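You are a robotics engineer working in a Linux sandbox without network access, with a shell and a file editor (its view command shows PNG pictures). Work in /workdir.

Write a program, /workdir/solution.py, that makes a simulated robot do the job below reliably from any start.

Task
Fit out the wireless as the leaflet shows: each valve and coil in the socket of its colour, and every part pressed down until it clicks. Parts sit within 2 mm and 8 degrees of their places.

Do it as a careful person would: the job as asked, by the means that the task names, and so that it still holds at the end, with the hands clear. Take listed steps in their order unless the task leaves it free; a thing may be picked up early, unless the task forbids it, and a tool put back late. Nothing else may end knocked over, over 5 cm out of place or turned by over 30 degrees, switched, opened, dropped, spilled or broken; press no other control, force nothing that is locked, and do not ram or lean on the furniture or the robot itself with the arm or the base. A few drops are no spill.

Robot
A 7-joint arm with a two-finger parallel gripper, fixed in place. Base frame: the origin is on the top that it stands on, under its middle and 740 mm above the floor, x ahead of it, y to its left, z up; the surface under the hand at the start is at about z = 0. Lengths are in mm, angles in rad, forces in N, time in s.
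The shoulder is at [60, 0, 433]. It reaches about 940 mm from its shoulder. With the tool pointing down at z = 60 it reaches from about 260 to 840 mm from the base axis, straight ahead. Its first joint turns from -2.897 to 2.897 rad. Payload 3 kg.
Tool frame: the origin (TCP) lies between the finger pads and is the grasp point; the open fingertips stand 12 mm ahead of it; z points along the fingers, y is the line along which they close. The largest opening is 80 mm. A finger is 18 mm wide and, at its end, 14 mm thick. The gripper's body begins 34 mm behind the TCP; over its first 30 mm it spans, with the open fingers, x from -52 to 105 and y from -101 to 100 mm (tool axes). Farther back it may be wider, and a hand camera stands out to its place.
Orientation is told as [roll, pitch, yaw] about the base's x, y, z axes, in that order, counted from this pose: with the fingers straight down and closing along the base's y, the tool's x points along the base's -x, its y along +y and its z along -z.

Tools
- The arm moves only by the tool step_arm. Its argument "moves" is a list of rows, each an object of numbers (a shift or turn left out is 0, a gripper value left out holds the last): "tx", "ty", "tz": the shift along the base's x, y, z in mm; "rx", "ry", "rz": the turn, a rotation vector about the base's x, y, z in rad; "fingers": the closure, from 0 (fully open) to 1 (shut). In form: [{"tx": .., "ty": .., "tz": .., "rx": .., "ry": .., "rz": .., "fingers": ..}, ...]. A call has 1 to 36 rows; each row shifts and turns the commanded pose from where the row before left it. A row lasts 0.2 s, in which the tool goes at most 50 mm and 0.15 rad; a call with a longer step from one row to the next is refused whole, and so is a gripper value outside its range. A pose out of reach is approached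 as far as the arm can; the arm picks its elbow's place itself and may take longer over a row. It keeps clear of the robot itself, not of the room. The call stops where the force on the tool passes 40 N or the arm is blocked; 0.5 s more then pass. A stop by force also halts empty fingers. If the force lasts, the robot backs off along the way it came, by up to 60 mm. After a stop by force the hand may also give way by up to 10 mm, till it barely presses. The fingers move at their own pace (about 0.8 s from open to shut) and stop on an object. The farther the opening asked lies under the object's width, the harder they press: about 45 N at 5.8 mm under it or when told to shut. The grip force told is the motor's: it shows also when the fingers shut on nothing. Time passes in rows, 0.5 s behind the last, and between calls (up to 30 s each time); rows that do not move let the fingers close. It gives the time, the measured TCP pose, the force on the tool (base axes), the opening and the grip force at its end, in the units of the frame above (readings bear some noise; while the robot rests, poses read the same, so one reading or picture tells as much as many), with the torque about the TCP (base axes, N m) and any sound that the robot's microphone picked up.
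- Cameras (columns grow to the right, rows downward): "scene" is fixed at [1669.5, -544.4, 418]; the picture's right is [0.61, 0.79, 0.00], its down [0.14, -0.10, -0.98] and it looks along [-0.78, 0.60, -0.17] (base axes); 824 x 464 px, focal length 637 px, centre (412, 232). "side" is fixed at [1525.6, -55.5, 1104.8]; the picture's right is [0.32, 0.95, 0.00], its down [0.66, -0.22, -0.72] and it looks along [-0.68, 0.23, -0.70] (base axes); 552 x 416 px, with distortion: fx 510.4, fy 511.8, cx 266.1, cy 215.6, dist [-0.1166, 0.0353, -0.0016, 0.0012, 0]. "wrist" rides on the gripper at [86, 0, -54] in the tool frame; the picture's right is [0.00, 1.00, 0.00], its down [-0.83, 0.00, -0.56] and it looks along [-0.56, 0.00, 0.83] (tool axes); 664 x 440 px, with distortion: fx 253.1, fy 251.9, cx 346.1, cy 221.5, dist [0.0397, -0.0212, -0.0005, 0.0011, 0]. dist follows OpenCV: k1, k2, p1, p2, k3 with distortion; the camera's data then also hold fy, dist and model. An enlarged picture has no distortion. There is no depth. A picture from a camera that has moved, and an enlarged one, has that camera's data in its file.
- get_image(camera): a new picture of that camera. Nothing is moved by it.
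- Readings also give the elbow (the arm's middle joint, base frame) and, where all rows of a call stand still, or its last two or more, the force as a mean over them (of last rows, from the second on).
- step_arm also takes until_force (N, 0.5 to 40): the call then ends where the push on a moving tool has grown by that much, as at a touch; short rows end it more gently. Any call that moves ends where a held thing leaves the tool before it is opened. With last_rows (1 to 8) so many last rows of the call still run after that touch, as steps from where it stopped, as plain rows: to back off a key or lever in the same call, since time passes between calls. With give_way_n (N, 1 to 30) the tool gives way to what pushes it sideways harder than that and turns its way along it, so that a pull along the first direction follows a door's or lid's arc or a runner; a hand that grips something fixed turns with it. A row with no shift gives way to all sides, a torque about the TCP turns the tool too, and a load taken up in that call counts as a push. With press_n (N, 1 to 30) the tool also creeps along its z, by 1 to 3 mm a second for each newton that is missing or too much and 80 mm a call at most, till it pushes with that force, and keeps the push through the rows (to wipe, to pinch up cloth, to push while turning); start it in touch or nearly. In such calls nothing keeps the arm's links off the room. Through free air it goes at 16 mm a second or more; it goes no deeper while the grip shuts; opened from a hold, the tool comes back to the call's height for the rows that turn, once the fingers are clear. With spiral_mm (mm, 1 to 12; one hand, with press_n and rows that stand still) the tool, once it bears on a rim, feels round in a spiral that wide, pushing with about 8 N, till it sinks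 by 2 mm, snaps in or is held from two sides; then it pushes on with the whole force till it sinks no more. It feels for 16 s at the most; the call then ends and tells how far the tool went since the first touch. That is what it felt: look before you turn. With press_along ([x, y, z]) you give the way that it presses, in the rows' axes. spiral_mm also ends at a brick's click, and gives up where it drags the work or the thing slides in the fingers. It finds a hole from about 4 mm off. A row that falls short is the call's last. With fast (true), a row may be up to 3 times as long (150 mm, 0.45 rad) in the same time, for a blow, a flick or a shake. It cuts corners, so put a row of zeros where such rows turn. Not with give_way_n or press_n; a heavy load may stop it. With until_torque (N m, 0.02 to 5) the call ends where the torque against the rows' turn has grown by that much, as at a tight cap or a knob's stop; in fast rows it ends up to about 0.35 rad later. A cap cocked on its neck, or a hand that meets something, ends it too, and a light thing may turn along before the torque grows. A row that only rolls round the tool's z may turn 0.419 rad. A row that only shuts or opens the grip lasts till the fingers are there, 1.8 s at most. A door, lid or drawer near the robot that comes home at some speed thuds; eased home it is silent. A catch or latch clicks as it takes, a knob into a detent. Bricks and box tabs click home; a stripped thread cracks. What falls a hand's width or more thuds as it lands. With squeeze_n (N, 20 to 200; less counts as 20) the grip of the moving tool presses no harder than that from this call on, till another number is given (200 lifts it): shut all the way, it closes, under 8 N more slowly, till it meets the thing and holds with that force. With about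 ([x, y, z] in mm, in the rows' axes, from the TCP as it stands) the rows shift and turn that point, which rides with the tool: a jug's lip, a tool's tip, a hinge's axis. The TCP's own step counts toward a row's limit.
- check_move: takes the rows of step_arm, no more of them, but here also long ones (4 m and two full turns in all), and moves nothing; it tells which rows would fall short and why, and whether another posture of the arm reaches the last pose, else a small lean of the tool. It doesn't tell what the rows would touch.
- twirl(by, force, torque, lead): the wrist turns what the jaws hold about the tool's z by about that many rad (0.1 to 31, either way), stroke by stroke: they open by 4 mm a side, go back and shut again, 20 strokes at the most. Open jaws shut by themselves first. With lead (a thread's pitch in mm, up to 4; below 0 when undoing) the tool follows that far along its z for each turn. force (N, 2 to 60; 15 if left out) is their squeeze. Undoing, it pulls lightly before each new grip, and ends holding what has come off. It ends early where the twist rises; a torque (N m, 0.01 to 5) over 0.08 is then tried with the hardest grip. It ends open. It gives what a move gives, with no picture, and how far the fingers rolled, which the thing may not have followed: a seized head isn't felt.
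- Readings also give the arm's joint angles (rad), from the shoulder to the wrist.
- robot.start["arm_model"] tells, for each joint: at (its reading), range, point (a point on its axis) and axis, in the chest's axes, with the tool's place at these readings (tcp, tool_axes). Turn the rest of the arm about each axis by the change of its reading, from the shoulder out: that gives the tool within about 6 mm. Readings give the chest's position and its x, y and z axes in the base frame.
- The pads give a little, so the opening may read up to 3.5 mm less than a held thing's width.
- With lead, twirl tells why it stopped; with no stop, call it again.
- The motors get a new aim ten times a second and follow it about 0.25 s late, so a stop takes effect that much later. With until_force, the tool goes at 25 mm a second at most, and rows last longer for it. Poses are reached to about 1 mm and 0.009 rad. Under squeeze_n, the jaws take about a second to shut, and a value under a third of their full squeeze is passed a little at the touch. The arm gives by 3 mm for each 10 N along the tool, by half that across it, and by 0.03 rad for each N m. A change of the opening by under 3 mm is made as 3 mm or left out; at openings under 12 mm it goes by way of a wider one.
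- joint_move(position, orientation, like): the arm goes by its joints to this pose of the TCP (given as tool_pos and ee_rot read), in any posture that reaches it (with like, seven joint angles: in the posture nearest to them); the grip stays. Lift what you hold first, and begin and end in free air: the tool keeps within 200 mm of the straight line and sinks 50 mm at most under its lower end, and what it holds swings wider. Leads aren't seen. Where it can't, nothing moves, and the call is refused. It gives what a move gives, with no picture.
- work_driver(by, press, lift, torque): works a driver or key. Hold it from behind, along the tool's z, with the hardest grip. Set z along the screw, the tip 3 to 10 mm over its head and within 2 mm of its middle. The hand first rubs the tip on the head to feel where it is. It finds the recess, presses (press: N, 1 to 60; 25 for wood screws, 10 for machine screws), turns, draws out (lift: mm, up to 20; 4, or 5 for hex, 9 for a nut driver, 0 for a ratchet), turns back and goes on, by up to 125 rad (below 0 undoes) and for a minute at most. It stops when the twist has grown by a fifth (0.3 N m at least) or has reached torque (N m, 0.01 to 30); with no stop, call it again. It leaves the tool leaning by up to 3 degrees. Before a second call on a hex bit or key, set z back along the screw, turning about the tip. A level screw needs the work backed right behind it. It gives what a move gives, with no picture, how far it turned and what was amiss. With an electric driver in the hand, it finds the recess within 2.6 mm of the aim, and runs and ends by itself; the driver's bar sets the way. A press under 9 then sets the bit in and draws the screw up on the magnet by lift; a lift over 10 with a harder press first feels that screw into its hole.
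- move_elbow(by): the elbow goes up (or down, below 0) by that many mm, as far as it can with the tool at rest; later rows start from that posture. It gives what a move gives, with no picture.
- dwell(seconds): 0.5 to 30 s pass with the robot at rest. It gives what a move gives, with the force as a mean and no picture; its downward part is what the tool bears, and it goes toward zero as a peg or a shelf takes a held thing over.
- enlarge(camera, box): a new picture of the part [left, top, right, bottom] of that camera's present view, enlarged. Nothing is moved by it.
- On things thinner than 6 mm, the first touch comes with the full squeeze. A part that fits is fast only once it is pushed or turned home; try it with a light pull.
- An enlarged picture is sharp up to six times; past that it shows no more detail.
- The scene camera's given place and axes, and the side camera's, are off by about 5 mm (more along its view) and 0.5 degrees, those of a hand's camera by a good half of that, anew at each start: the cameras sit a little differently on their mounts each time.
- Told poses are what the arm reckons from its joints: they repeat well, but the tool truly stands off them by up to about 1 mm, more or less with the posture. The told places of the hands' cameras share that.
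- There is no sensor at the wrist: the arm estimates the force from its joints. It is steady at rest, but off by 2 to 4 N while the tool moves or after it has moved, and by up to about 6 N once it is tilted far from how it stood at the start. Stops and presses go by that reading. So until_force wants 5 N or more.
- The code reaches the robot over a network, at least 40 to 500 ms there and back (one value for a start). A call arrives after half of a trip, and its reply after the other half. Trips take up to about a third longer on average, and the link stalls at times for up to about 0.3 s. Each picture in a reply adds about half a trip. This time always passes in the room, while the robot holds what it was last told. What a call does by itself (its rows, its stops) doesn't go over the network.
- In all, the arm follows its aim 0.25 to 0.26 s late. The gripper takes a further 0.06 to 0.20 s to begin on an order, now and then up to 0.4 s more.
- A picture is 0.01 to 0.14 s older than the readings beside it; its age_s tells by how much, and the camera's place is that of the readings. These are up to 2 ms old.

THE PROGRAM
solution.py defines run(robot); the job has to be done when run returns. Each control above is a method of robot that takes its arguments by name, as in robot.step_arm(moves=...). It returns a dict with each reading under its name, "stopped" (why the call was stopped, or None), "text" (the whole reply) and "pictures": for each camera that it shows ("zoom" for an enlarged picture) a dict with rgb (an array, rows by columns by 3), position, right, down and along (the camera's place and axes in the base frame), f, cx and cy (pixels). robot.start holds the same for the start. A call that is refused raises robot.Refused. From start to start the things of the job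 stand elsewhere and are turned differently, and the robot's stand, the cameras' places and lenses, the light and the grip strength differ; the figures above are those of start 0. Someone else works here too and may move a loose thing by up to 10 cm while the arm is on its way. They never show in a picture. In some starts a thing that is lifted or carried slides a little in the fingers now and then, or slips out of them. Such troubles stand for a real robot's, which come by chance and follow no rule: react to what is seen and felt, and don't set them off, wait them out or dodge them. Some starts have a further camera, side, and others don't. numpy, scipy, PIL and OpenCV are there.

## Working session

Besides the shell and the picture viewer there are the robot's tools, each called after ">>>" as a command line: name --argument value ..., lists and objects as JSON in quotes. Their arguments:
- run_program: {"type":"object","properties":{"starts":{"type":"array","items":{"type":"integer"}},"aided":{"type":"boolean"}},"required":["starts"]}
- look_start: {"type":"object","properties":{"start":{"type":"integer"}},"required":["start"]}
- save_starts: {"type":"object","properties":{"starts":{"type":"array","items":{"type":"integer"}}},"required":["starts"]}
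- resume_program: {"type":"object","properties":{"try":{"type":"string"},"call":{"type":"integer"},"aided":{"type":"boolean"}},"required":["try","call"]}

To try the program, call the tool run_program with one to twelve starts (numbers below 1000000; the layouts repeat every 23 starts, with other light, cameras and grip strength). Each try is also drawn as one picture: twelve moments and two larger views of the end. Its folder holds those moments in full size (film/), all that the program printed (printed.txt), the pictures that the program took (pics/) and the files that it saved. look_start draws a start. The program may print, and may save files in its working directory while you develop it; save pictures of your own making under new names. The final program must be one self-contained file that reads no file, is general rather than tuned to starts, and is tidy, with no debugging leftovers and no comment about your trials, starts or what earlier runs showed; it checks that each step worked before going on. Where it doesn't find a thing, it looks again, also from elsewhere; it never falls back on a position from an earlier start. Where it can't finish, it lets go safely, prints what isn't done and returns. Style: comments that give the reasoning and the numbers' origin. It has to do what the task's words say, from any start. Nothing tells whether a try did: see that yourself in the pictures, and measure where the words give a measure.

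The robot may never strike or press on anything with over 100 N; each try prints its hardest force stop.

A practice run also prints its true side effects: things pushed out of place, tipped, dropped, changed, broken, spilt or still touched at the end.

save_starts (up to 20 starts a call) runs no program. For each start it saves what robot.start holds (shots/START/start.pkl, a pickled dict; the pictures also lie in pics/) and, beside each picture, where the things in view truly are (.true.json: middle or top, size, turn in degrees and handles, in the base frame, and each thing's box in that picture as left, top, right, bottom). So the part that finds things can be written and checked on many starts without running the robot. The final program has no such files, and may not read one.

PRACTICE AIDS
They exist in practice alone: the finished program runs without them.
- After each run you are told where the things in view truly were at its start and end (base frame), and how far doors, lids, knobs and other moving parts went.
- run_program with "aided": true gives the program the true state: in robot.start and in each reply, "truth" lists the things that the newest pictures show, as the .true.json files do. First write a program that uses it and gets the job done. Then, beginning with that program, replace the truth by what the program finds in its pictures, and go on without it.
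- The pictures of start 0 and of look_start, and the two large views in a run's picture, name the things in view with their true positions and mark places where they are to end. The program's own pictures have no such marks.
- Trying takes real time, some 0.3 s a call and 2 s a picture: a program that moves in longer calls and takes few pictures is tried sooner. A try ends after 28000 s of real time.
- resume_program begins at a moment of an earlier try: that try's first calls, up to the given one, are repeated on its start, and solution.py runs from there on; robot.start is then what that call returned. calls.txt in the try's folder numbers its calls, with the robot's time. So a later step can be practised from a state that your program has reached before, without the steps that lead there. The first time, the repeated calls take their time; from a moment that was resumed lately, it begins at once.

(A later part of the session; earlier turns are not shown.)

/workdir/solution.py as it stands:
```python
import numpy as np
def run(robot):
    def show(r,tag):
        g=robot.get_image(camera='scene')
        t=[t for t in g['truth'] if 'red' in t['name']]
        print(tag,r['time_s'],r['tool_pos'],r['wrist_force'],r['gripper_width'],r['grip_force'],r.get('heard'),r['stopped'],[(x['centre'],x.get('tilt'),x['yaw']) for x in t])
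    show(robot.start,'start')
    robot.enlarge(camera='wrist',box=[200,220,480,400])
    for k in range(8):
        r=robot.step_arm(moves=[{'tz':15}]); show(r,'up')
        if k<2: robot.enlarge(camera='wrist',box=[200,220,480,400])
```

```bash
cd /workdir; ls; wc -l src/*; cat build.py dev.py nt.sh ed.py
```

```text
build.py
cal0.npy
collect.py
colours.pkl
data.py
dev.py
e1.py
e2.py
e3.py
ed.py
explib.py
gt.pkl
list.py
meas1.py
meas2.py
meas3.py
mont.py
nt.sh
pics
runs
shots
show.py
solution.py
src
start0
t1.py
t10.py
t11.py
t12.py
t13.py
t14.py
t15.py
t16.py
t17.py
t2.py
t3.py
t4.py
t5.py
t6.py
t7.py
t8.py
t9.py
tune.py
v1.py
    89 src/a_head.py
    96 src/b_arm.py
   312 src/c_shapes.py
   198 src/d_motion.py
   201 src/e_camera.py
   154 src/f_fit.py
   220 src/g_find.py
   296 src/h_plan.py
   535 src/i_job.py
  2101 total
import glob,sys,re
src=''.join(open(f).read() for f in sorted(glob.glob('/workdir/src/[a-z]_*.py')))
if 'final' in sys.argv:
    src=''.join(l for l in src.splitlines(True) if not l.rstrip().endswith('#DEV'))
    src=re.sub(r'\n{4,}','\n\n\n',src)
    assert 'dev_' not in src
else:
    src+=open('/workdir/dev.py').read()
    for a in sys.argv[1:]: src+='\n'+open(a).read()
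compile(src,'solution.py','exec')
open('/workdir/solution.py','w').write(src); print(len(src.splitlines()),'lines')


import pickle, time, traceback
DEV = {'views': [], 'notes': [], 'arm': None, 'setbacks': 0}
np.set_printoptions(suppress=True, precision=2, linewidth=200)


def dev_view(view, arm, reply):
    view.index = len(DEV['views'])
    d = dict(view.__dict__); d['rgb'] = cv2.imencode('.png', view.rgb.astype(np.uint8))[1]
    d['truth'] = reply.get('truth'); d['q'] = arm.q
    DEV['views'].append(d); DEV['arm'] = arm


def dev_grip(in_hand):
    G = inv(in_hand); z = G[:3, 2]
    return 'h%.0f a%.0f t%.0f' % (G[2, 3], np.arctan2(-G[2, 0], -z[2]) / DEG, np.arctan2(G[1, 1], G[0, 1]) / DEG)


def dev_note(*what, views=(), **more):
    def f(x):
        return '%.2f' % x if isinstance(x, (float, np.floating)) else str(x)
    text = ' '.join(map(f, what))
    t = DEV['arm'].reply['time_s'] if DEV['arm'] else 0
    line = '%d t%.0f %s %s' % (len(DEV['notes']), t, text, ['v%d' % v.index for v in views][-2:] if views else '')
    job = DEV.get('job')
    DEV['notes'].append(dict(more, line=line, views=[v.index for v in views], parts=dict(job.world.parts) if job and job.world else {},
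                             seated=set(job.seated) if job else set(), q=job.arm.q if job else None, in_hand=job.arm.in_hand if job else None))


def dev_setback():
    DEV['setbacks'] += 1
    dev_note('!! SETBACK', traceback.format_exc().strip().splitlines()[-1])
    if DEV['setbacks'] > DEV_MAX_SETBACKS:
        raise RuntimeError('too many setbacks')


DEV_MAX_SETBACKS = 6
_run = run
_init = Job.__init__


def _dev_init(self, robot):
    _init(self, robot); DEV['job'] = self


Job.__init__ = _dev_init


def run(robot):
    t0 = time.time()
    try:
        _run(robot)
    except Exception:
        dev_note('!! CRASH', traceback.format_exc()[-900:])
        print(traceback.format_exc()[-200:])
    job = DEV['job']
    print('seated', len(job.seated), 'setbacks', DEV['setbacks'], 'sim %.0f real %.0f cpu %.0f' % (job.arm.reply['time_s'], time.time() - t0, time.process_time()), 'views', len(DEV['views']))
    open('notes.txt', 'w').write('\n'.join(n['line'] for n in DEV['notes']) + '\n')
    pickle.dump({'views': DEV['views'], 'notes': DEV['notes']}, open('log.pkl', 'wb'))
#!/bin/bash
# nt.sh RUN FROM TO : notes without the chatter
f=$(ls -d /workdir/runs/*$1 | tail -1)/notes.txt
awk -v a=${2:-0} -v b=${3:-100000} '$1+0>=a && $1+0<=b && $1 ~ /^[0-9]+$/' $f | grep -v -E "${4:-beside|  press |entering|search }" | sed "s/\['v/v/; s/', 'v/,/; s/'\]$//; s/  */ /g; s/<run_path>.Setback://" | cut -c1-130
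def sub(f,a,b,n=1):
    f='/workdir/src/'+f if not f.startswith('/') else f
    s=open(f).read(); assert s.count(a)>=1,(f,a); open(f,'w').write(s.replace(a,b) if n==0 else s.replace(a,b,n))
def between(f,a,b,new):
    f='/workdir/src/'+f
    s=open(f).read(); i=s.index(a); j=s.index(b,i+1) if b else len(s); open(f,'w').write(s[:i]+new+s[j:])
```

```bash
cd /workdir; cat src/a_head.py src/b_arm.py src/c_shapes.py
```

```text
"""Fit out the wireless as its leaflet shows.

The program finds the case and the loose parts with the wrist camera, fits a
model of each part to the pictures, and plans every pick and set-down against
a model of the hand, the arm and the table.  Lengths are in mm, angles in rad.
Poses are 4x4 matrices, in the base frame unless their name says otherwise.
"""
import functools
import itertools

import cv2
import numpy as np
from scipy import ndimage
from scipy.optimize import least_squares
from scipy.spatial.transform import Rotation

DEG = np.pi / 180
UP = np.array([0.0, 0.0, 1.0])


# --------------------------------------------------------------------------
# Rigid motions
# --------------------------------------------------------------------------

def turn(axis, angle):
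    """Rotation matrices about axis 0, 1 or 2; angle may be an array."""
    angle = np.asarray(angle, float)
    i, j = (axis + 1) % 3, (axis + 2) % 3
    R = np.zeros(angle.shape + (3, 3))
    R[..., axis, axis] = 1
    R[..., i, i] = R[..., j, j] = np.cos(angle)
    R[..., j, i] = np.sin(angle)
    R[..., i, j] = -np.sin(angle)
    return R


def pose(R=np.eye(3), p=(0, 0, 0)):
    R, p = np.asarray(R, float), np.asarray(p, float)
    T = np.zeros(np.broadcast_shapes(R.shape[:-2], p.shape[:-1]) + (4, 4))
    T[..., :3, :3], T[..., :3, 3], T[..., 3, 3] = R, p, 1
    return T


def inv(T):
    R = np.swapaxes(T[..., :3, :3], -1, -2)
    return pose(R, -np.einsum('...ij,...j->...i', R, T[..., :3, 3]))


def carry(T, points):
    """The points (n, 3) or the point (3,) moved by each of the poses T."""
    points = np.asarray(points, float)
    if points.ndim == 1:
        return T[..., :3, :3] @ points + T[..., :3, 3]
    return points @ np.swapaxes(T[..., :3, :3], -1, -2) + T[..., None, :3, 3]


def shifted(T, by):
    return pose(T[..., :3, :3], T[..., :3, 3] + by)


def small_motion(x):
    """The pose for a shift x[:3] and a rotation vector x[3:6]."""
    return pose(Rotation.from_rotvec(x[..., 3:6]).as_matrix(), x[..., :3])


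def difference(A, B):
    """Shift and rotation vector that take pose A to pose B."""
    return B[:3, 3] - A[:3, 3], Rotation.from_matrix(B[:3, :3] @ A[:3, :3].T).as_rotvec()


def unit(v):
    return v / np.maximum(np.linalg.norm(v, axis=-1, keepdims=True), 1e-9)


def frame_along(z):
    """Rotations whose z axis is z and whose y axis is level."""
    z = unit(np.asarray(z, float))
    return turn(2, np.arctan2(z[..., 1], z[..., 0])) @ turn(1, np.arccos(np.clip(z[..., 2], -1, 1)))


def grid(*axes):
    """All combinations of the values given, one column for each axis."""
    return np.stack(np.meshgrid(*axes, indexing='ij'), -1).reshape(-1, len(axes)).astype(float)


def spaced(low, high, step):
    """From low to high inclusive, at most step apart."""
    return np.linspace(low, high, int(np.ceil(abs(high - low) / step)) + 1)


# --------------------------------------------------------------------------
# The arm: link lengths as robot.start["arm_model"] gives them, at zero readings
# --------------------------------------------------------------------------

SHOULDER = np.array([60.0, 0.0, 433.0])
UPPER_ARM = np.array([82.5, 0.0, 316.0])
FOREARM = np.array([-82.5, 0.0, 384.0])
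WRIST_TO_TCP = np.array([-88.0, 0.0, 207.0])
JOINT_LOW = np.array([-2.862, -1.727, -2.862, 0.105, -2.862, -0.575, -3.647])
JOINT_HIGH = np.array([2.862, 1.727, 2.862, 3.036, 2.862, 3.124, 2.076])
FINGERS_DOWN = np.diag([-1.0, 1.0, -1.0])


def links(q):
    """Poses of the upper arm, the elbow, the forearm, the wrist and the tool."""
    q = np.moveaxis(np.asarray(q, float), -1, 0)
    R3 = turn(2, q[0]) @ turn(1, q[1]) @ turn(2, q[2])
    R4 = R3 @ turn(1, q[3])
    R5 = R4 @ turn(2, q[4])
    R6 = R5 @ turn(1, q[5])
    elbow = SHOULDER + R3 @ UPPER_ARM
    wrist = elbow + R4 @ FOREARM
    return (pose(R3, SHOULDER), pose(R4, elbow), pose(R5, wrist), pose(R6, wrist),
            pose(R6 @ turn(2, q[6]), wrist + R6 @ WRIST_TO_TCP))


def postures(T, step=0.06):
    """Joint angles that reach the tool poses T (n, 4, 4), and the index of each one's pose.

    The last joint is stepped through its range; the other six then follow in
    closed form, since the first three axes meet and so do the fifth and sixth.
    """
    which, q7 = grid(np.arange(len(T)), np.arange(JOINT_LOW[6] + 0.1, JOINT_HIGH[6] - 0.1, step)).T
    which = which.astype(int)
    R6 = T[which, :3, :3] @ turn(2, -q7)
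    v = np.einsum('nji,nj->ni', R6, SHOULDER - T[which, :3, 3]) + WRIST_TO_TCP
    a, b = np.linalg.norm(UPPER_ARM), np.linalg.norm(FOREARM)
    bend = np.arctan2(UPPER_ARM[0], UPPER_ARM[2]) - np.arctan2(FOREARM[0], FOREARM[2])
    found = []
    with np.errstate(invalid='ignore', divide='ignore'):
        q4 = bend + np.arccos(((v ** 2).sum(1) - a * a - b * b) / (2 * a * b))
        m = -FOREARM - turn(1, -q4) @ UPPER_ARM
        for wrist_side in (1, -1):
            q6 = -np.arctan2(v[:, 0], v[:, 2]) + wrist_side * np.arccos(m[:, 2] / np.hypot(v[:, 0], v[:, 2]))
            w = np.einsum('nij,nj->ni', turn(1, q6), v)
            q5 = np.arctan2(0, m[:, 0]) - np.arctan2(w[:, 1], w[:, 0])
            R3 = R6 @ turn(1, -q6) @ turn(2, -q5) @ turn(1, -q4)
            for s in (1, -1):
                q = np.stack([np.arctan2(s * R3[:, 1, 2], s * R3[:, 0, 2]), s * np.arccos(R3[:, 2, 2]),
                              np.arctan2(s * R3[:, 2, 1], -s * R3[:, 2, 0]), q4, q5, q6, q7], 1)
                q = (q - JOINT_LOW) % (2 * np.pi) + JOINT_LOW
                good = (q < JOINT_HIGH).all(1)
                found.append((q[good], which[good]))
    return np.concatenate([f[0] for f in found]), np.concatenate([f[1] for f in found])


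def jacobian(q):
    """Tool speed (m and rad) for each joint's speed, for postures (n, 7)."""
    upper, elbow, fore, wrist, tool = links(q)
    axes = np.stack([np.broadcast_to(UP, (len(q), 3)), turn(2, q[:, 0])[:, :, 1], upper[:, :3, 2], elbow[:, :3, 1],
                     fore[:, :3, 2], wrist[:, :3, 1], tool[:, :3, 2]], 1)
    points = np.stack([T[:, :3, 3] for T in (upper, upper, upper, elbow, fore, wrist, tool)], 1)
    return np.swapaxes(np.concatenate([np.cross(axes, points[:, -1:] - points) / 1000, axes], 2), 1, 2)


def follow(q, T):
    """The postures that the arm comes to from q (n, 7) by short straight moves to T; NaN where it can't."""
    q = q.copy()
    for _ in range(12):
        now = links(q)[-1]
        error = np.concatenate([(T[..., :3, 3] - now[:, :3, 3]) / 1000, Rotation.from_matrix(
            T[..., :3, :3] @ np.swapaxes(now[:, :3, :3], 1, 2)).as_rotvec()], 1)
        J = jacobian(q)
        step = np.swapaxes(J, 1, 2) @ np.linalg.solve(J @ np.swapaxes(J, 1, 2) + 1e-4 * np.eye(6), error[..., None])
        q += step[..., 0] / np.maximum(1, np.abs(step).max(1) / 0.2)
    q[np.abs(error).max(1) > 1e-3] = np.nan
    return q


def awkwardness(q):
    """A cost for postures near a joint's end, or with the elbow swung out."""
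    room = np.minimum(q - JOINT_LOW, JOINT_HIGH - q)
    cramped = (np.maximum(0, 0.45 - room) ** 2).sum(1) * 25
    upper = turn(2, q[:, 0]) @ turn(1, q[:, 1]) @ turn(2, q[:, 2])
    out = upper @ UPPER_ARM
    reach = unit(out + upper @ turn(1, q[:, 3]) @ FOREARM.T)
    out = unit(out - reach * (out * reach).sum(1, keepdims=True))
    swing = np.arccos(np.clip((out * unit(UP - reach * reach[:, 2:])).sum(1), -1, 1))
    return cramped + swing ** 2 + 0.1 * q[:, 2] ** 2 + np.where(room.min(1) < 0.1, np.inf, 0)


def clumsiness(q):
    """A cost for postures near a singularity, where straight moves go wrong."""
    agility = np.linalg.svd(jacobian(q) * np.array([1, 1, 1, 0.3, 0.3, 0.3])[:, None], compute_uv=False)[:, -1]
    return np.where(agility < 0.025, np.inf, 40 * np.maximum(0, 0.08 - agility))

# --------------------------------------------------------------------------
# Shapes.  All sizes were read off enlarged, calibrated wrist pictures.
# --------------------------------------------------------------------------

def box_distance(points, low, high):
    x, y, z = [np.abs(points[..., k] - (low[k] + high[k]) / 2) - (high[k] - low[k]) / 2 for k in range(3)]
    return np.sqrt(x.clip(0) ** 2 + y.clip(0) ** 2 + z.clip(0) ** 2) + np.minimum(np.maximum(np.maximum(x, y), z), 0)


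def post_distance(points, x, y, radius, top):
    side, above = np.hypot(points[..., 0] - x, points[..., 1] - y) - radius, points[..., 2] - top
    return np.hypot(np.maximum(side, 0), np.maximum(above, 0)) + np.minimum(np.maximum(side, above), 0)


def box_faces(low, high, step):
    """Points on a box's faces, with their normals."""
    points, normals = [], []
    for axis, (sign, end) in itertools.product(range(3), ((-1, low), (1, high))):
        face = grid(*[[end[k]] if k == axis else spaced(low[k], high[k], step) for k in range(3)])
        points.append(face)
        normals.append(np.tile(sign * np.eye(3)[axis], (len(face), 1)))
    return np.concatenate(points), np.concatenate(normals)


def box_points(low, high, step):
    return np.unique(box_faces(low, high, step)[0], axis=0)


def ring(radius, z, count):
    a = np.arange(count) * 2 * np.pi / count
    return np.stack([radius * np.cos(a), radius * np.sin(a), np.full(count, float(z))], 1)


PIN_LENGTH, PIN_RADIUS = 11.0, 2.0
PIN_PROFILE = [(-11, 0, 'pin'), (-11, 1, 'pin'), (-9, 2, 'pin'), (0, 2, 'pin')]
FOUR_PINS, TWO_PINS, NO_PINS = ring(8, 0, 4), ring(9.5, 0, 2), np.zeros((0, 3))
# The base hides the pins from the camera until the fingers are tilted by 25 degrees.
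PINS_IN_VIEW = ((25, 35, 50, 70), (1.5, 0, 0, 2))
ANY_TILT = ((-80, -20, 10, 50, 80), (4, 1, 0, 0, 3))


class Shape:
    """A turned body with pins and bars; z runs up its axis from the face that it seats on.

    profile lists (z, radius, colour of the stretch that follows), from the axis at the
    bottom round to the axis at the top.  key is its most telling colour and the height of that.
    grips lists the heights where the pads may take it.  seating gives the tilts of the fingers from its
    axis (degrees) at which it may be seated, with a cost for each.
    """

    def __init__(self, profile, key=None, pins=NO_PINS, bars=(), grips=(), seating=PINS_IN_VIEW):
        self.profile, self.key, self.pins, self.bars = profile, key, pins, bars
        self.grips, self.seating = grips, seating
        self.z, self.r = np.array([p[:2] for p in profile], float).T
        self.top = max([self.z.max()] + [high[2] for _, high in bars])
        self.bottom = -PIN_LENGTH if len(pins) else 0.0
        self.middle = np.array([0, 0, (self.top + self.bottom) / 2])
        self.pieces = [(self, np.zeros(3))]
        self.points, self.normals, self.colours = self.surface(4.0)
        tips = [pins + [0, 0, z] for z in (-PIN_LENGTH, -PIN_LENGTH / 2)]
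        self.hull = np.concatenate([self.surface(7.0)[0]] + tips + ([wire_points(7.0)] if bars else []))
        self.reach = np.linalg.norm(self.hull - self.middle, axis=1).max()
        # Distances from the turned body, tabulated over (z, radius) in cells of 0.25 mm.
        solid = np.zeros((640, 240), np.uint8)
        outline = np.stack([self.r, self.z + 32], 1)
        cv2.fillPoly(solid, [np.round(outline * 4).astype(np.int32)], 1)
        self.table = (ndimage.distance_transform_edt(1 - solid) - ndimage.distance_transform_edt(solid)
                      + np.where(solid, 1.0, 0.0)) / 4

    def surface(self, step):
        """Points about step apart on the body and the bars, with normals and colour names."""
        points, normals, colours = [], [], []
        for (z0, r0, colour), (z1, r1, _) in zip(self.profile, self.profile[1:]):
            length = np.hypot(z1 - z0, r1 - r0)
            rows = max(1, round(length / step))
            for t in (np.arange(rows) + 0.5) / rows if step < 5 else np.arange(rows) / rows:
                r = r0 + t * (r1 - r0)
                count = max(1, round(2 * np.pi * r / step * (min(1, length / step) if step < 5 else 1)))
                points.append(ring(r, z0 + t * (z1 - z0), count))
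                normals.append(ring((z1 - z0) / length, (r0 - r1) / length, count))
                colours += [colour] * count
        for low, high in self.bars:
            inset = 2 * (step < 5)
            p, n = box_faces(np.add(low, inset), np.subtract(high, inset), step)
            points.append(p + inset * n)
            normals.append(n)
            colours += ['beech'] * len(p)
        return np.concatenate(points), np.concatenate(normals), np.array(colours)

    def distance(self, points, pins=True, wires=True):
        """Signed distance from points, given in the shape's frame."""
        z, r = (points[..., 2] + 32) * 4, np.hypot(points[..., 0], points[..., 1]) * 4
        i, j = np.clip(z, 0, 639), np.minimum(r, 239)
        d = self.table[(i + 0.5).astype(int), (j + 0.5).astype(int)]
        beyond = np.hypot(z - i, r - j) / 4
        d = np.where(beyond > 0, np.hypot(d, beyond), d)
        for pin in self.pins if pins else ():
            along = points[..., 2] - np.clip(points[..., 2], PIN_RADIUS - PIN_LENGTH, 0)
            d = np.minimum(d, np.sqrt((points[..., 0] - pin[0]) ** 2 + (points[..., 1] - pin[1]) ** 2 + along ** 2)
                           - PIN_RADIUS)
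        for low, high in self.bars:
            d = np.minimum(d, box_distance(points, low, high))
        if self.bars and wires:
            half = WIRES[0] / np.sqrt(2) + 1
            d = np.minimum(d, box_distance((points - [0, 0, CROSS]) @ turn(1, 45 * DEG),
                                           (-half, -1, -half), (half, 1, half)))
        return d

    def width(self, height):
        """How wide the shape is between pads that are centred at this height."""
        radii = np.interp(height + np.array([-7, 0, 7]), self.z, self.r)
        return 2 * max([radii.max()] + [high[1] for _, high in self.bars])


# The aerial's bars cross at this height; three square turns of wire have these half diagonals.
CROSS, WIRES = 88.0, (40.0, 33.0, 26.0)


def wire_points(step):
    t = spaced(0, 1, step / (WIRES[0] * np.sqrt(2)))
    return np.concatenate([np.stack([sx * WIRES[0] * t, 0 * t, CROSS + sz * WIRES[0] * (1 - t)], 1)
                           for sx in (-1, 1) for sz in (-1, 1)])


def valve(colour, radius, top):
    return Shape([(0, 0, 'brown'), (0, 16, 'brown'), (20, 16, 'brown'), (20, 15, colour), (32, radius, colour),
                  (top - 25, radius, colour), (top - 15, 11.8, 'black'), (top - 5, 11.5, 'black'),
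                  (top - 1, 7, 'black'), (top, 0, None)], (colour, top / 2 + 3), FOUR_PINS,
                 grips=[10] + list(spaced(36, top - 27, 4)))


def coil(colour, top):
    return Shape([(0, 0, 'brown'), (0, 16, 'brown'), (20, 16, 'brown'), (20, 19, 'brown'), (24, 19, 'brown'),
                  (24, 18, colour), (top - 4, 18, 'brown'), (top - 4, 19, 'brown'), (top, 19, 'brown'), (top, 0, None)],
                 (colour, top / 2 + 10), TWO_PINS, grips=[10] + list(spaced(34, top - 14, 4)) + [top - 3])


SHAPES = {
    'grey valve': valve('grey', 16, 68),
    'gold valve': valve('gold', 19, 82),
    'red valve': valve('red', 19, 82),
    'green coil': coil('green', 58),
    'blue coil': coil('blue', 70),
    'can': Shape([(0, 0, 'dark'), (0, 23, 'metal'), (0, 25.5, 'metal'), (90, 25.5, 'metal'), (93, 23.5, 'metal'),
                  (93, 0, None)], ('metal', 46), grips=spaced(40, 80, 8), seating=ANY_TILT),
    'aerial': Shape([(0, 0, 'brown'), (0, 16, 'brown'), (20, 16, 'brown'), (20, 0, None)], ('brown', 10), TWO_PINS,
                    bars=[((-3.8, -3.8, 20), (3.8, 3.8, 135)), ((-45, -3, CROSS - 4), (45, 3, CROSS + 4))],
                    grips=(10, 33, 37, 112, 124), seating=ANY_TILT),
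    'knob': Shape([(0, 0, 'cream'), (0, 27, 'cream'), (2, 27, 'cream'), (2, 13.5, 'brown'), (24, 13.5, 'brown'),
                   (27, 11.5, 'brown'), (27, 0, None)], ('brown', 20), grips=(16, 19, 22), seating=ANY_TILT),
}

# The leaflet's steps 2 to 7; the parts of one step may go in either order.
STEPS = (('grey valve',), ('can',), ('gold valve', 'red valve'), ('aerial',), ('green coil', 'blue coil'), ('knob',))

# The work board's frame: origin on the table under the board's middle, x along the rack,
# y from the rack to the case.  The case's frame has the same axes, under the case's middle.
BOARD_TOP, RACK_TOP, PANEL_TOP, SOCKET_TOP, SPINDLE_TOP = 10.0, 24.0, 68.0, 80.0, 82.0
CASE_ON_BOARD = pose(p=(0, 65, 0))
CASE_BOX = ((-140, -80, BOARD_TOP), (140, 80, PANEL_TOP))
NAME_PLATE = ((-52, -80.5, 28), (52, -79, 50))
TABLE_BOX = ((-600, -425, -30), (600, 372, 0))
BOARD_BOX = ((-310, -165, 0), (310, 165, BOARD_TOP))
RACK_BOXES = (((-190, -127.5, 0), (190, -82.5, RACK_TOP)), ((220, -42.5, 0), (270, 2.5, RACK_TOP)))
RACK_HOLES = [(x, -105) for x in (-160, -80, 0, 80, 160)] + [(245, -20)]
LEAFLET_BOX = ((160, 168, 0), (580, 362, 266))
LEAFLET_LEAN = 20 * DEG
# Each socket's place on the case, its radius and its colour.
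SOCKETS = {'grey valve': (-98, 38, 22, 'grey'), 'gold valve': (-28, 38, 20, 'gold'), 'red valve': (38, 38, 20, 'red'),
           'aerial': (105, 38, 20, 'cream'), 'green coil': (-98, -40, 20, 'green'), 'blue coil': (-28, -40, 20, 'blue')}
SPINDLE = (70, -40)
SEATS = {name: (x, y, SOCKET_TOP) for name, (x, y, _, _) in SOCKETS.items()}
SEATS.update({'can': (-98, 38, PANEL_TOP), 'knob': SPINDLE + (PANEL_TOP,)})
# The robot's stand in the base frame, and its foot, its column and the pole behind it (x, y, radius, top).
STAND_BOX = ((-195, -142, 68), (150, 214, 101))
ROBOT_POSTS = ((0, 30, 135, 70), (50, 0, 110, 520), (-140, 165, 55, 2000))


class Landmarks:
    """Shapes at fixed places, which are fitted to a picture as one."""

    def __init__(self, pieces):
        self.pieces = [(shape, np.array(place, float)) for shape, place in pieces]


def hole(radius):
    return Shape([(0, radius + 1, 'top'), (0, radius, 'dark'), (0, 0, None)])


def stud(radius, height, bevel):
    return Shape([(-height, 0, 'foot'), (-height, radius, 'side'), (-bevel, radius, 'bevel'),
                  (0, radius - bevel, 'top'), (0, 0, None)])


PIN_HOLE = hole(2.15)
CASE_MARKS = Landmarks([(stud(radius, SOCKET_TOP - PANEL_TOP, 1), (x, y, SOCKET_TOP))
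                        for x, y, radius, _ in SOCKETS.values()]
                       + [(PIN_HOLE, pin + SEATS[name]) for name in SOCKETS for pin in SHAPES[name].pins]
                       + [(stud(3, SPINDLE_TOP - PANEL_TOP, 0.5), SPINDLE + (SPINDLE_TOP,))])
RACK_MARKS = Landmarks([(hole(12), (x, y - CASE_ON_BOARD[1, 3], RACK_TOP)) for x, y in RACK_HOLES])


def hole_distance(points):
    """Distance of points in the board's frame from the nearest of the rack's holes, below 0 inside one."""
    return np.sqrt(np.min([(points[..., 0] - x) ** 2 + (points[..., 1] - y) ** 2 for x, y in RACK_HOLES], 0)) - 12


@functools.cache
def one_finger():
    """Points on a shut finger in the tool frame: the pad, the slanting shank and the root."""
    tip = box_points((-9, 0, -6), (9, 14, 12), 4.7)
    tip[:, 2] -= np.where((tip[:, 2] > 11) & (np.abs(tip[:, 0]) > 8), 2.5, 0)
    shank = box_points((-10, 8, -22), (10, 15, -6), 6)
    shank[:, 1] += (-6 - shank[:, 2]) * 0.65
    return np.concatenate([tip, shank, box_points((-10.5, 12, -34), (10.5, 26, -22), 7)])


def finger_points(opening):
    one = one_finger() + [0, opening / 2, 0]
    return np.concatenate([one, one * [1, -1, 1]])


def hand_points(step):
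    """Points on the gripper's body, the camera on its stalk, the block opposite and the flange."""
    body = box_points((-1, -102, -102), (1, 102, -34), np.minimum(step, 11) * 1.0)
    body = np.concatenate([body[np.abs(body[:, 0]) > 0.5], grid((-0.5, 0, 0.5), spaced(-102, 102, step), [-34]),
                           grid((-0.5, 0, 0.5), (-102, 102), spaced(-102, -34, step))])
    body[:, 0] *= np.interp(-body[:, 2], (34, 42, 80), (18, 22, 31))
    camera = box_points((-13, -13, -13), (13, 13, 13), step) @ turn(1, -34 * DEG).T + [92.5, 0, -64]
    stalk = box_points((0, -5, -5), (56, 5, 5), step) @ turn(1, -22 * DEG).T + [30, 0, -93]
    flange = [ring(45, z, int(290 / step)) for z in spaced(-155, -106, 2 * step)]
    return np.concatenate([body, camera, stalk, box_points((-52, -17, -84), (-30, 17, -44), step),
                           box_points((-38, -90, -142), (38, -44, -106), 2 * step),
                           box_points((-12, 44, -127), (12, 103, -102), 2 * step)] + flange)


HAND_FINE, HAND_COARSE = hand_points(8), hand_points(24)

# Balls that cover the arm: (index into links(), centre in that link's frame, radius).
ARM_BALLS = ([(3, (-88, 0, z), 52) for z in (40, 0, -35)] + [(3, (-40, 0, 0), 55), (3, (0, -12, 0), 58)]
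             + [(2, (0, 72, 0), 60), (2, (0, 70, -60), 52), (2, (0, 55, -125), 50), (2, (0, 20, -190), 66),
                (2, (0, 0, -260), 66), (1, (-50, -20, 70), 75), (1, (0, 40, 0), 72), (1, (0, -40, 0), 72)])


class World:
    """What stands where: the case on its board, and the parts.  All that is under the level counts as solid."""

    def __init__(self, case, parts=(), level=0.0):
        self.case, self.board, self.parts, self.level = case, case @ inv(CASE_ON_BOARD), dict(parts), level

    def without(self, *names):
        return World(self.case, {n: T for n, T in self.parts.items() if n not in names})

    def with_part(self, name, T):
        return World(self.case, {**self.parts, name: T})

    def seat(self, name):
        return self.case @ pose(p=SEATS[name])

    def solids(self):
        """Each thing as (its frame, a box round it in that frame, its distance function)."""
        def box(corners):
            return corners, lambda p: box_distance(p, *corners)

        def post(x, y, r, top):
            return ((x - r, y - r, 0), (x + r, y + r, top)), lambda p: post_distance(p, x, y, r, top)

        def rack(corners):
            return corners, lambda p: np.maximum(box_distance(p, *corners), -hole_distance(p))

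        def leaflet(p):
            front = (LEAFLET_BOX[0][1] - p[:, 1]) * np.cos(LEAFLET_LEAN) + p[:, 2] * np.sin(LEAFLET_LEAN)
            return np.maximum(box_distance(p, *LEAFLET_BOX), front)

        on_case = [box(CASE_BOX), post(*SPINDLE, 3, SPINDLE_TOP)] + [post(*s[:3], SOCKET_TOP) for s in SOCKETS.values()]
        solids = ([(self.board,) + solid for solid in [rack(c) for c in RACK_BOXES] + [(LEAFLET_BOX, leaflet)]]
                  + [(self.case,) + solid for solid in on_case]
                  + [(np.eye(4),) + solid for solid in [box(STAND_BOX)] + [post(*p) for p in ROBOT_POSTS]]
                  + [(T, (SHAPES[n].hull.min(0) - 1, SHAPES[n].hull.max(0) + 1), SHAPES[n].distance)
                     for n, T in self.parts.items()] + [(self.board,) + box(BOARD_BOX)])
        corners = [carry(T, grid(*np.transpose(bounds))) for T, bounds, _ in solids]
        return [(inv(T), c.min(0), c.max(0), measure) for (T, _, measure), c in zip(solids, corners)]

    def distance(self, points, floor=True, within=40.0):
        """Distance of points (..., 3) from the nearest thing; exact only up to `within`."""
        flat = points.reshape(-1, 3)
        x, y, z = np.ascontiguousarray(flat.T, np.float32)
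        d = np.minimum(z - self.level, within) if floor else np.full(len(z), within, np.float32)
        span = np.array([(c.min(initial=np.inf) - within, c.max(initial=-np.inf) + within) for c in (x, y, z)])
        for to_local, low, high, measure in self.solids if floor else self.solids[:-1]:
            if (low < span[:, 1]).all() and (high > span[:, 0]).all():
                low, high = (low - within).tolist(), (high + within).tolist()
                near = np.flatnonzero((z < high[2]) & (x > low[0]) & (x < high[0]) & (y > low[1]) & (y < high[1]))
                d[near] = np.minimum(d[near], measure(carry(to_local, flat[near])))
        return d.reshape(points.shape[:-1])

    def gap(self, T, points, **options):
        """The least distance of the points from anything, for each of the poses T."""
        return self.distance(carry(T, points), **options).min(-1)

    def arm_gap(self, q, held=NO_PINS):
        """The least distance of the arm from anything, and of the hand from the arm, for postures (n, 7)."""
        frames = links(q)
        centres = np.stack([carry(frames[k], c) for k, c, _ in ARM_BALLS], 1)
        radii = np.array([r for _, _, r in ARM_BALLS])
        gap = (self.distance(centres, within=120.0) - radii).min(1)
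        hand = carry(frames[-1], np.concatenate([HAND_COARSE[HAND_COARSE[:, 2] > -103][::2], held]))
        own = np.linalg.norm(hand[:, :, None] - centres[:, None, 7:10], axis=-1) - radii[7:10]
        return np.minimum(gap, own.min((1, 2)) + 10)
```

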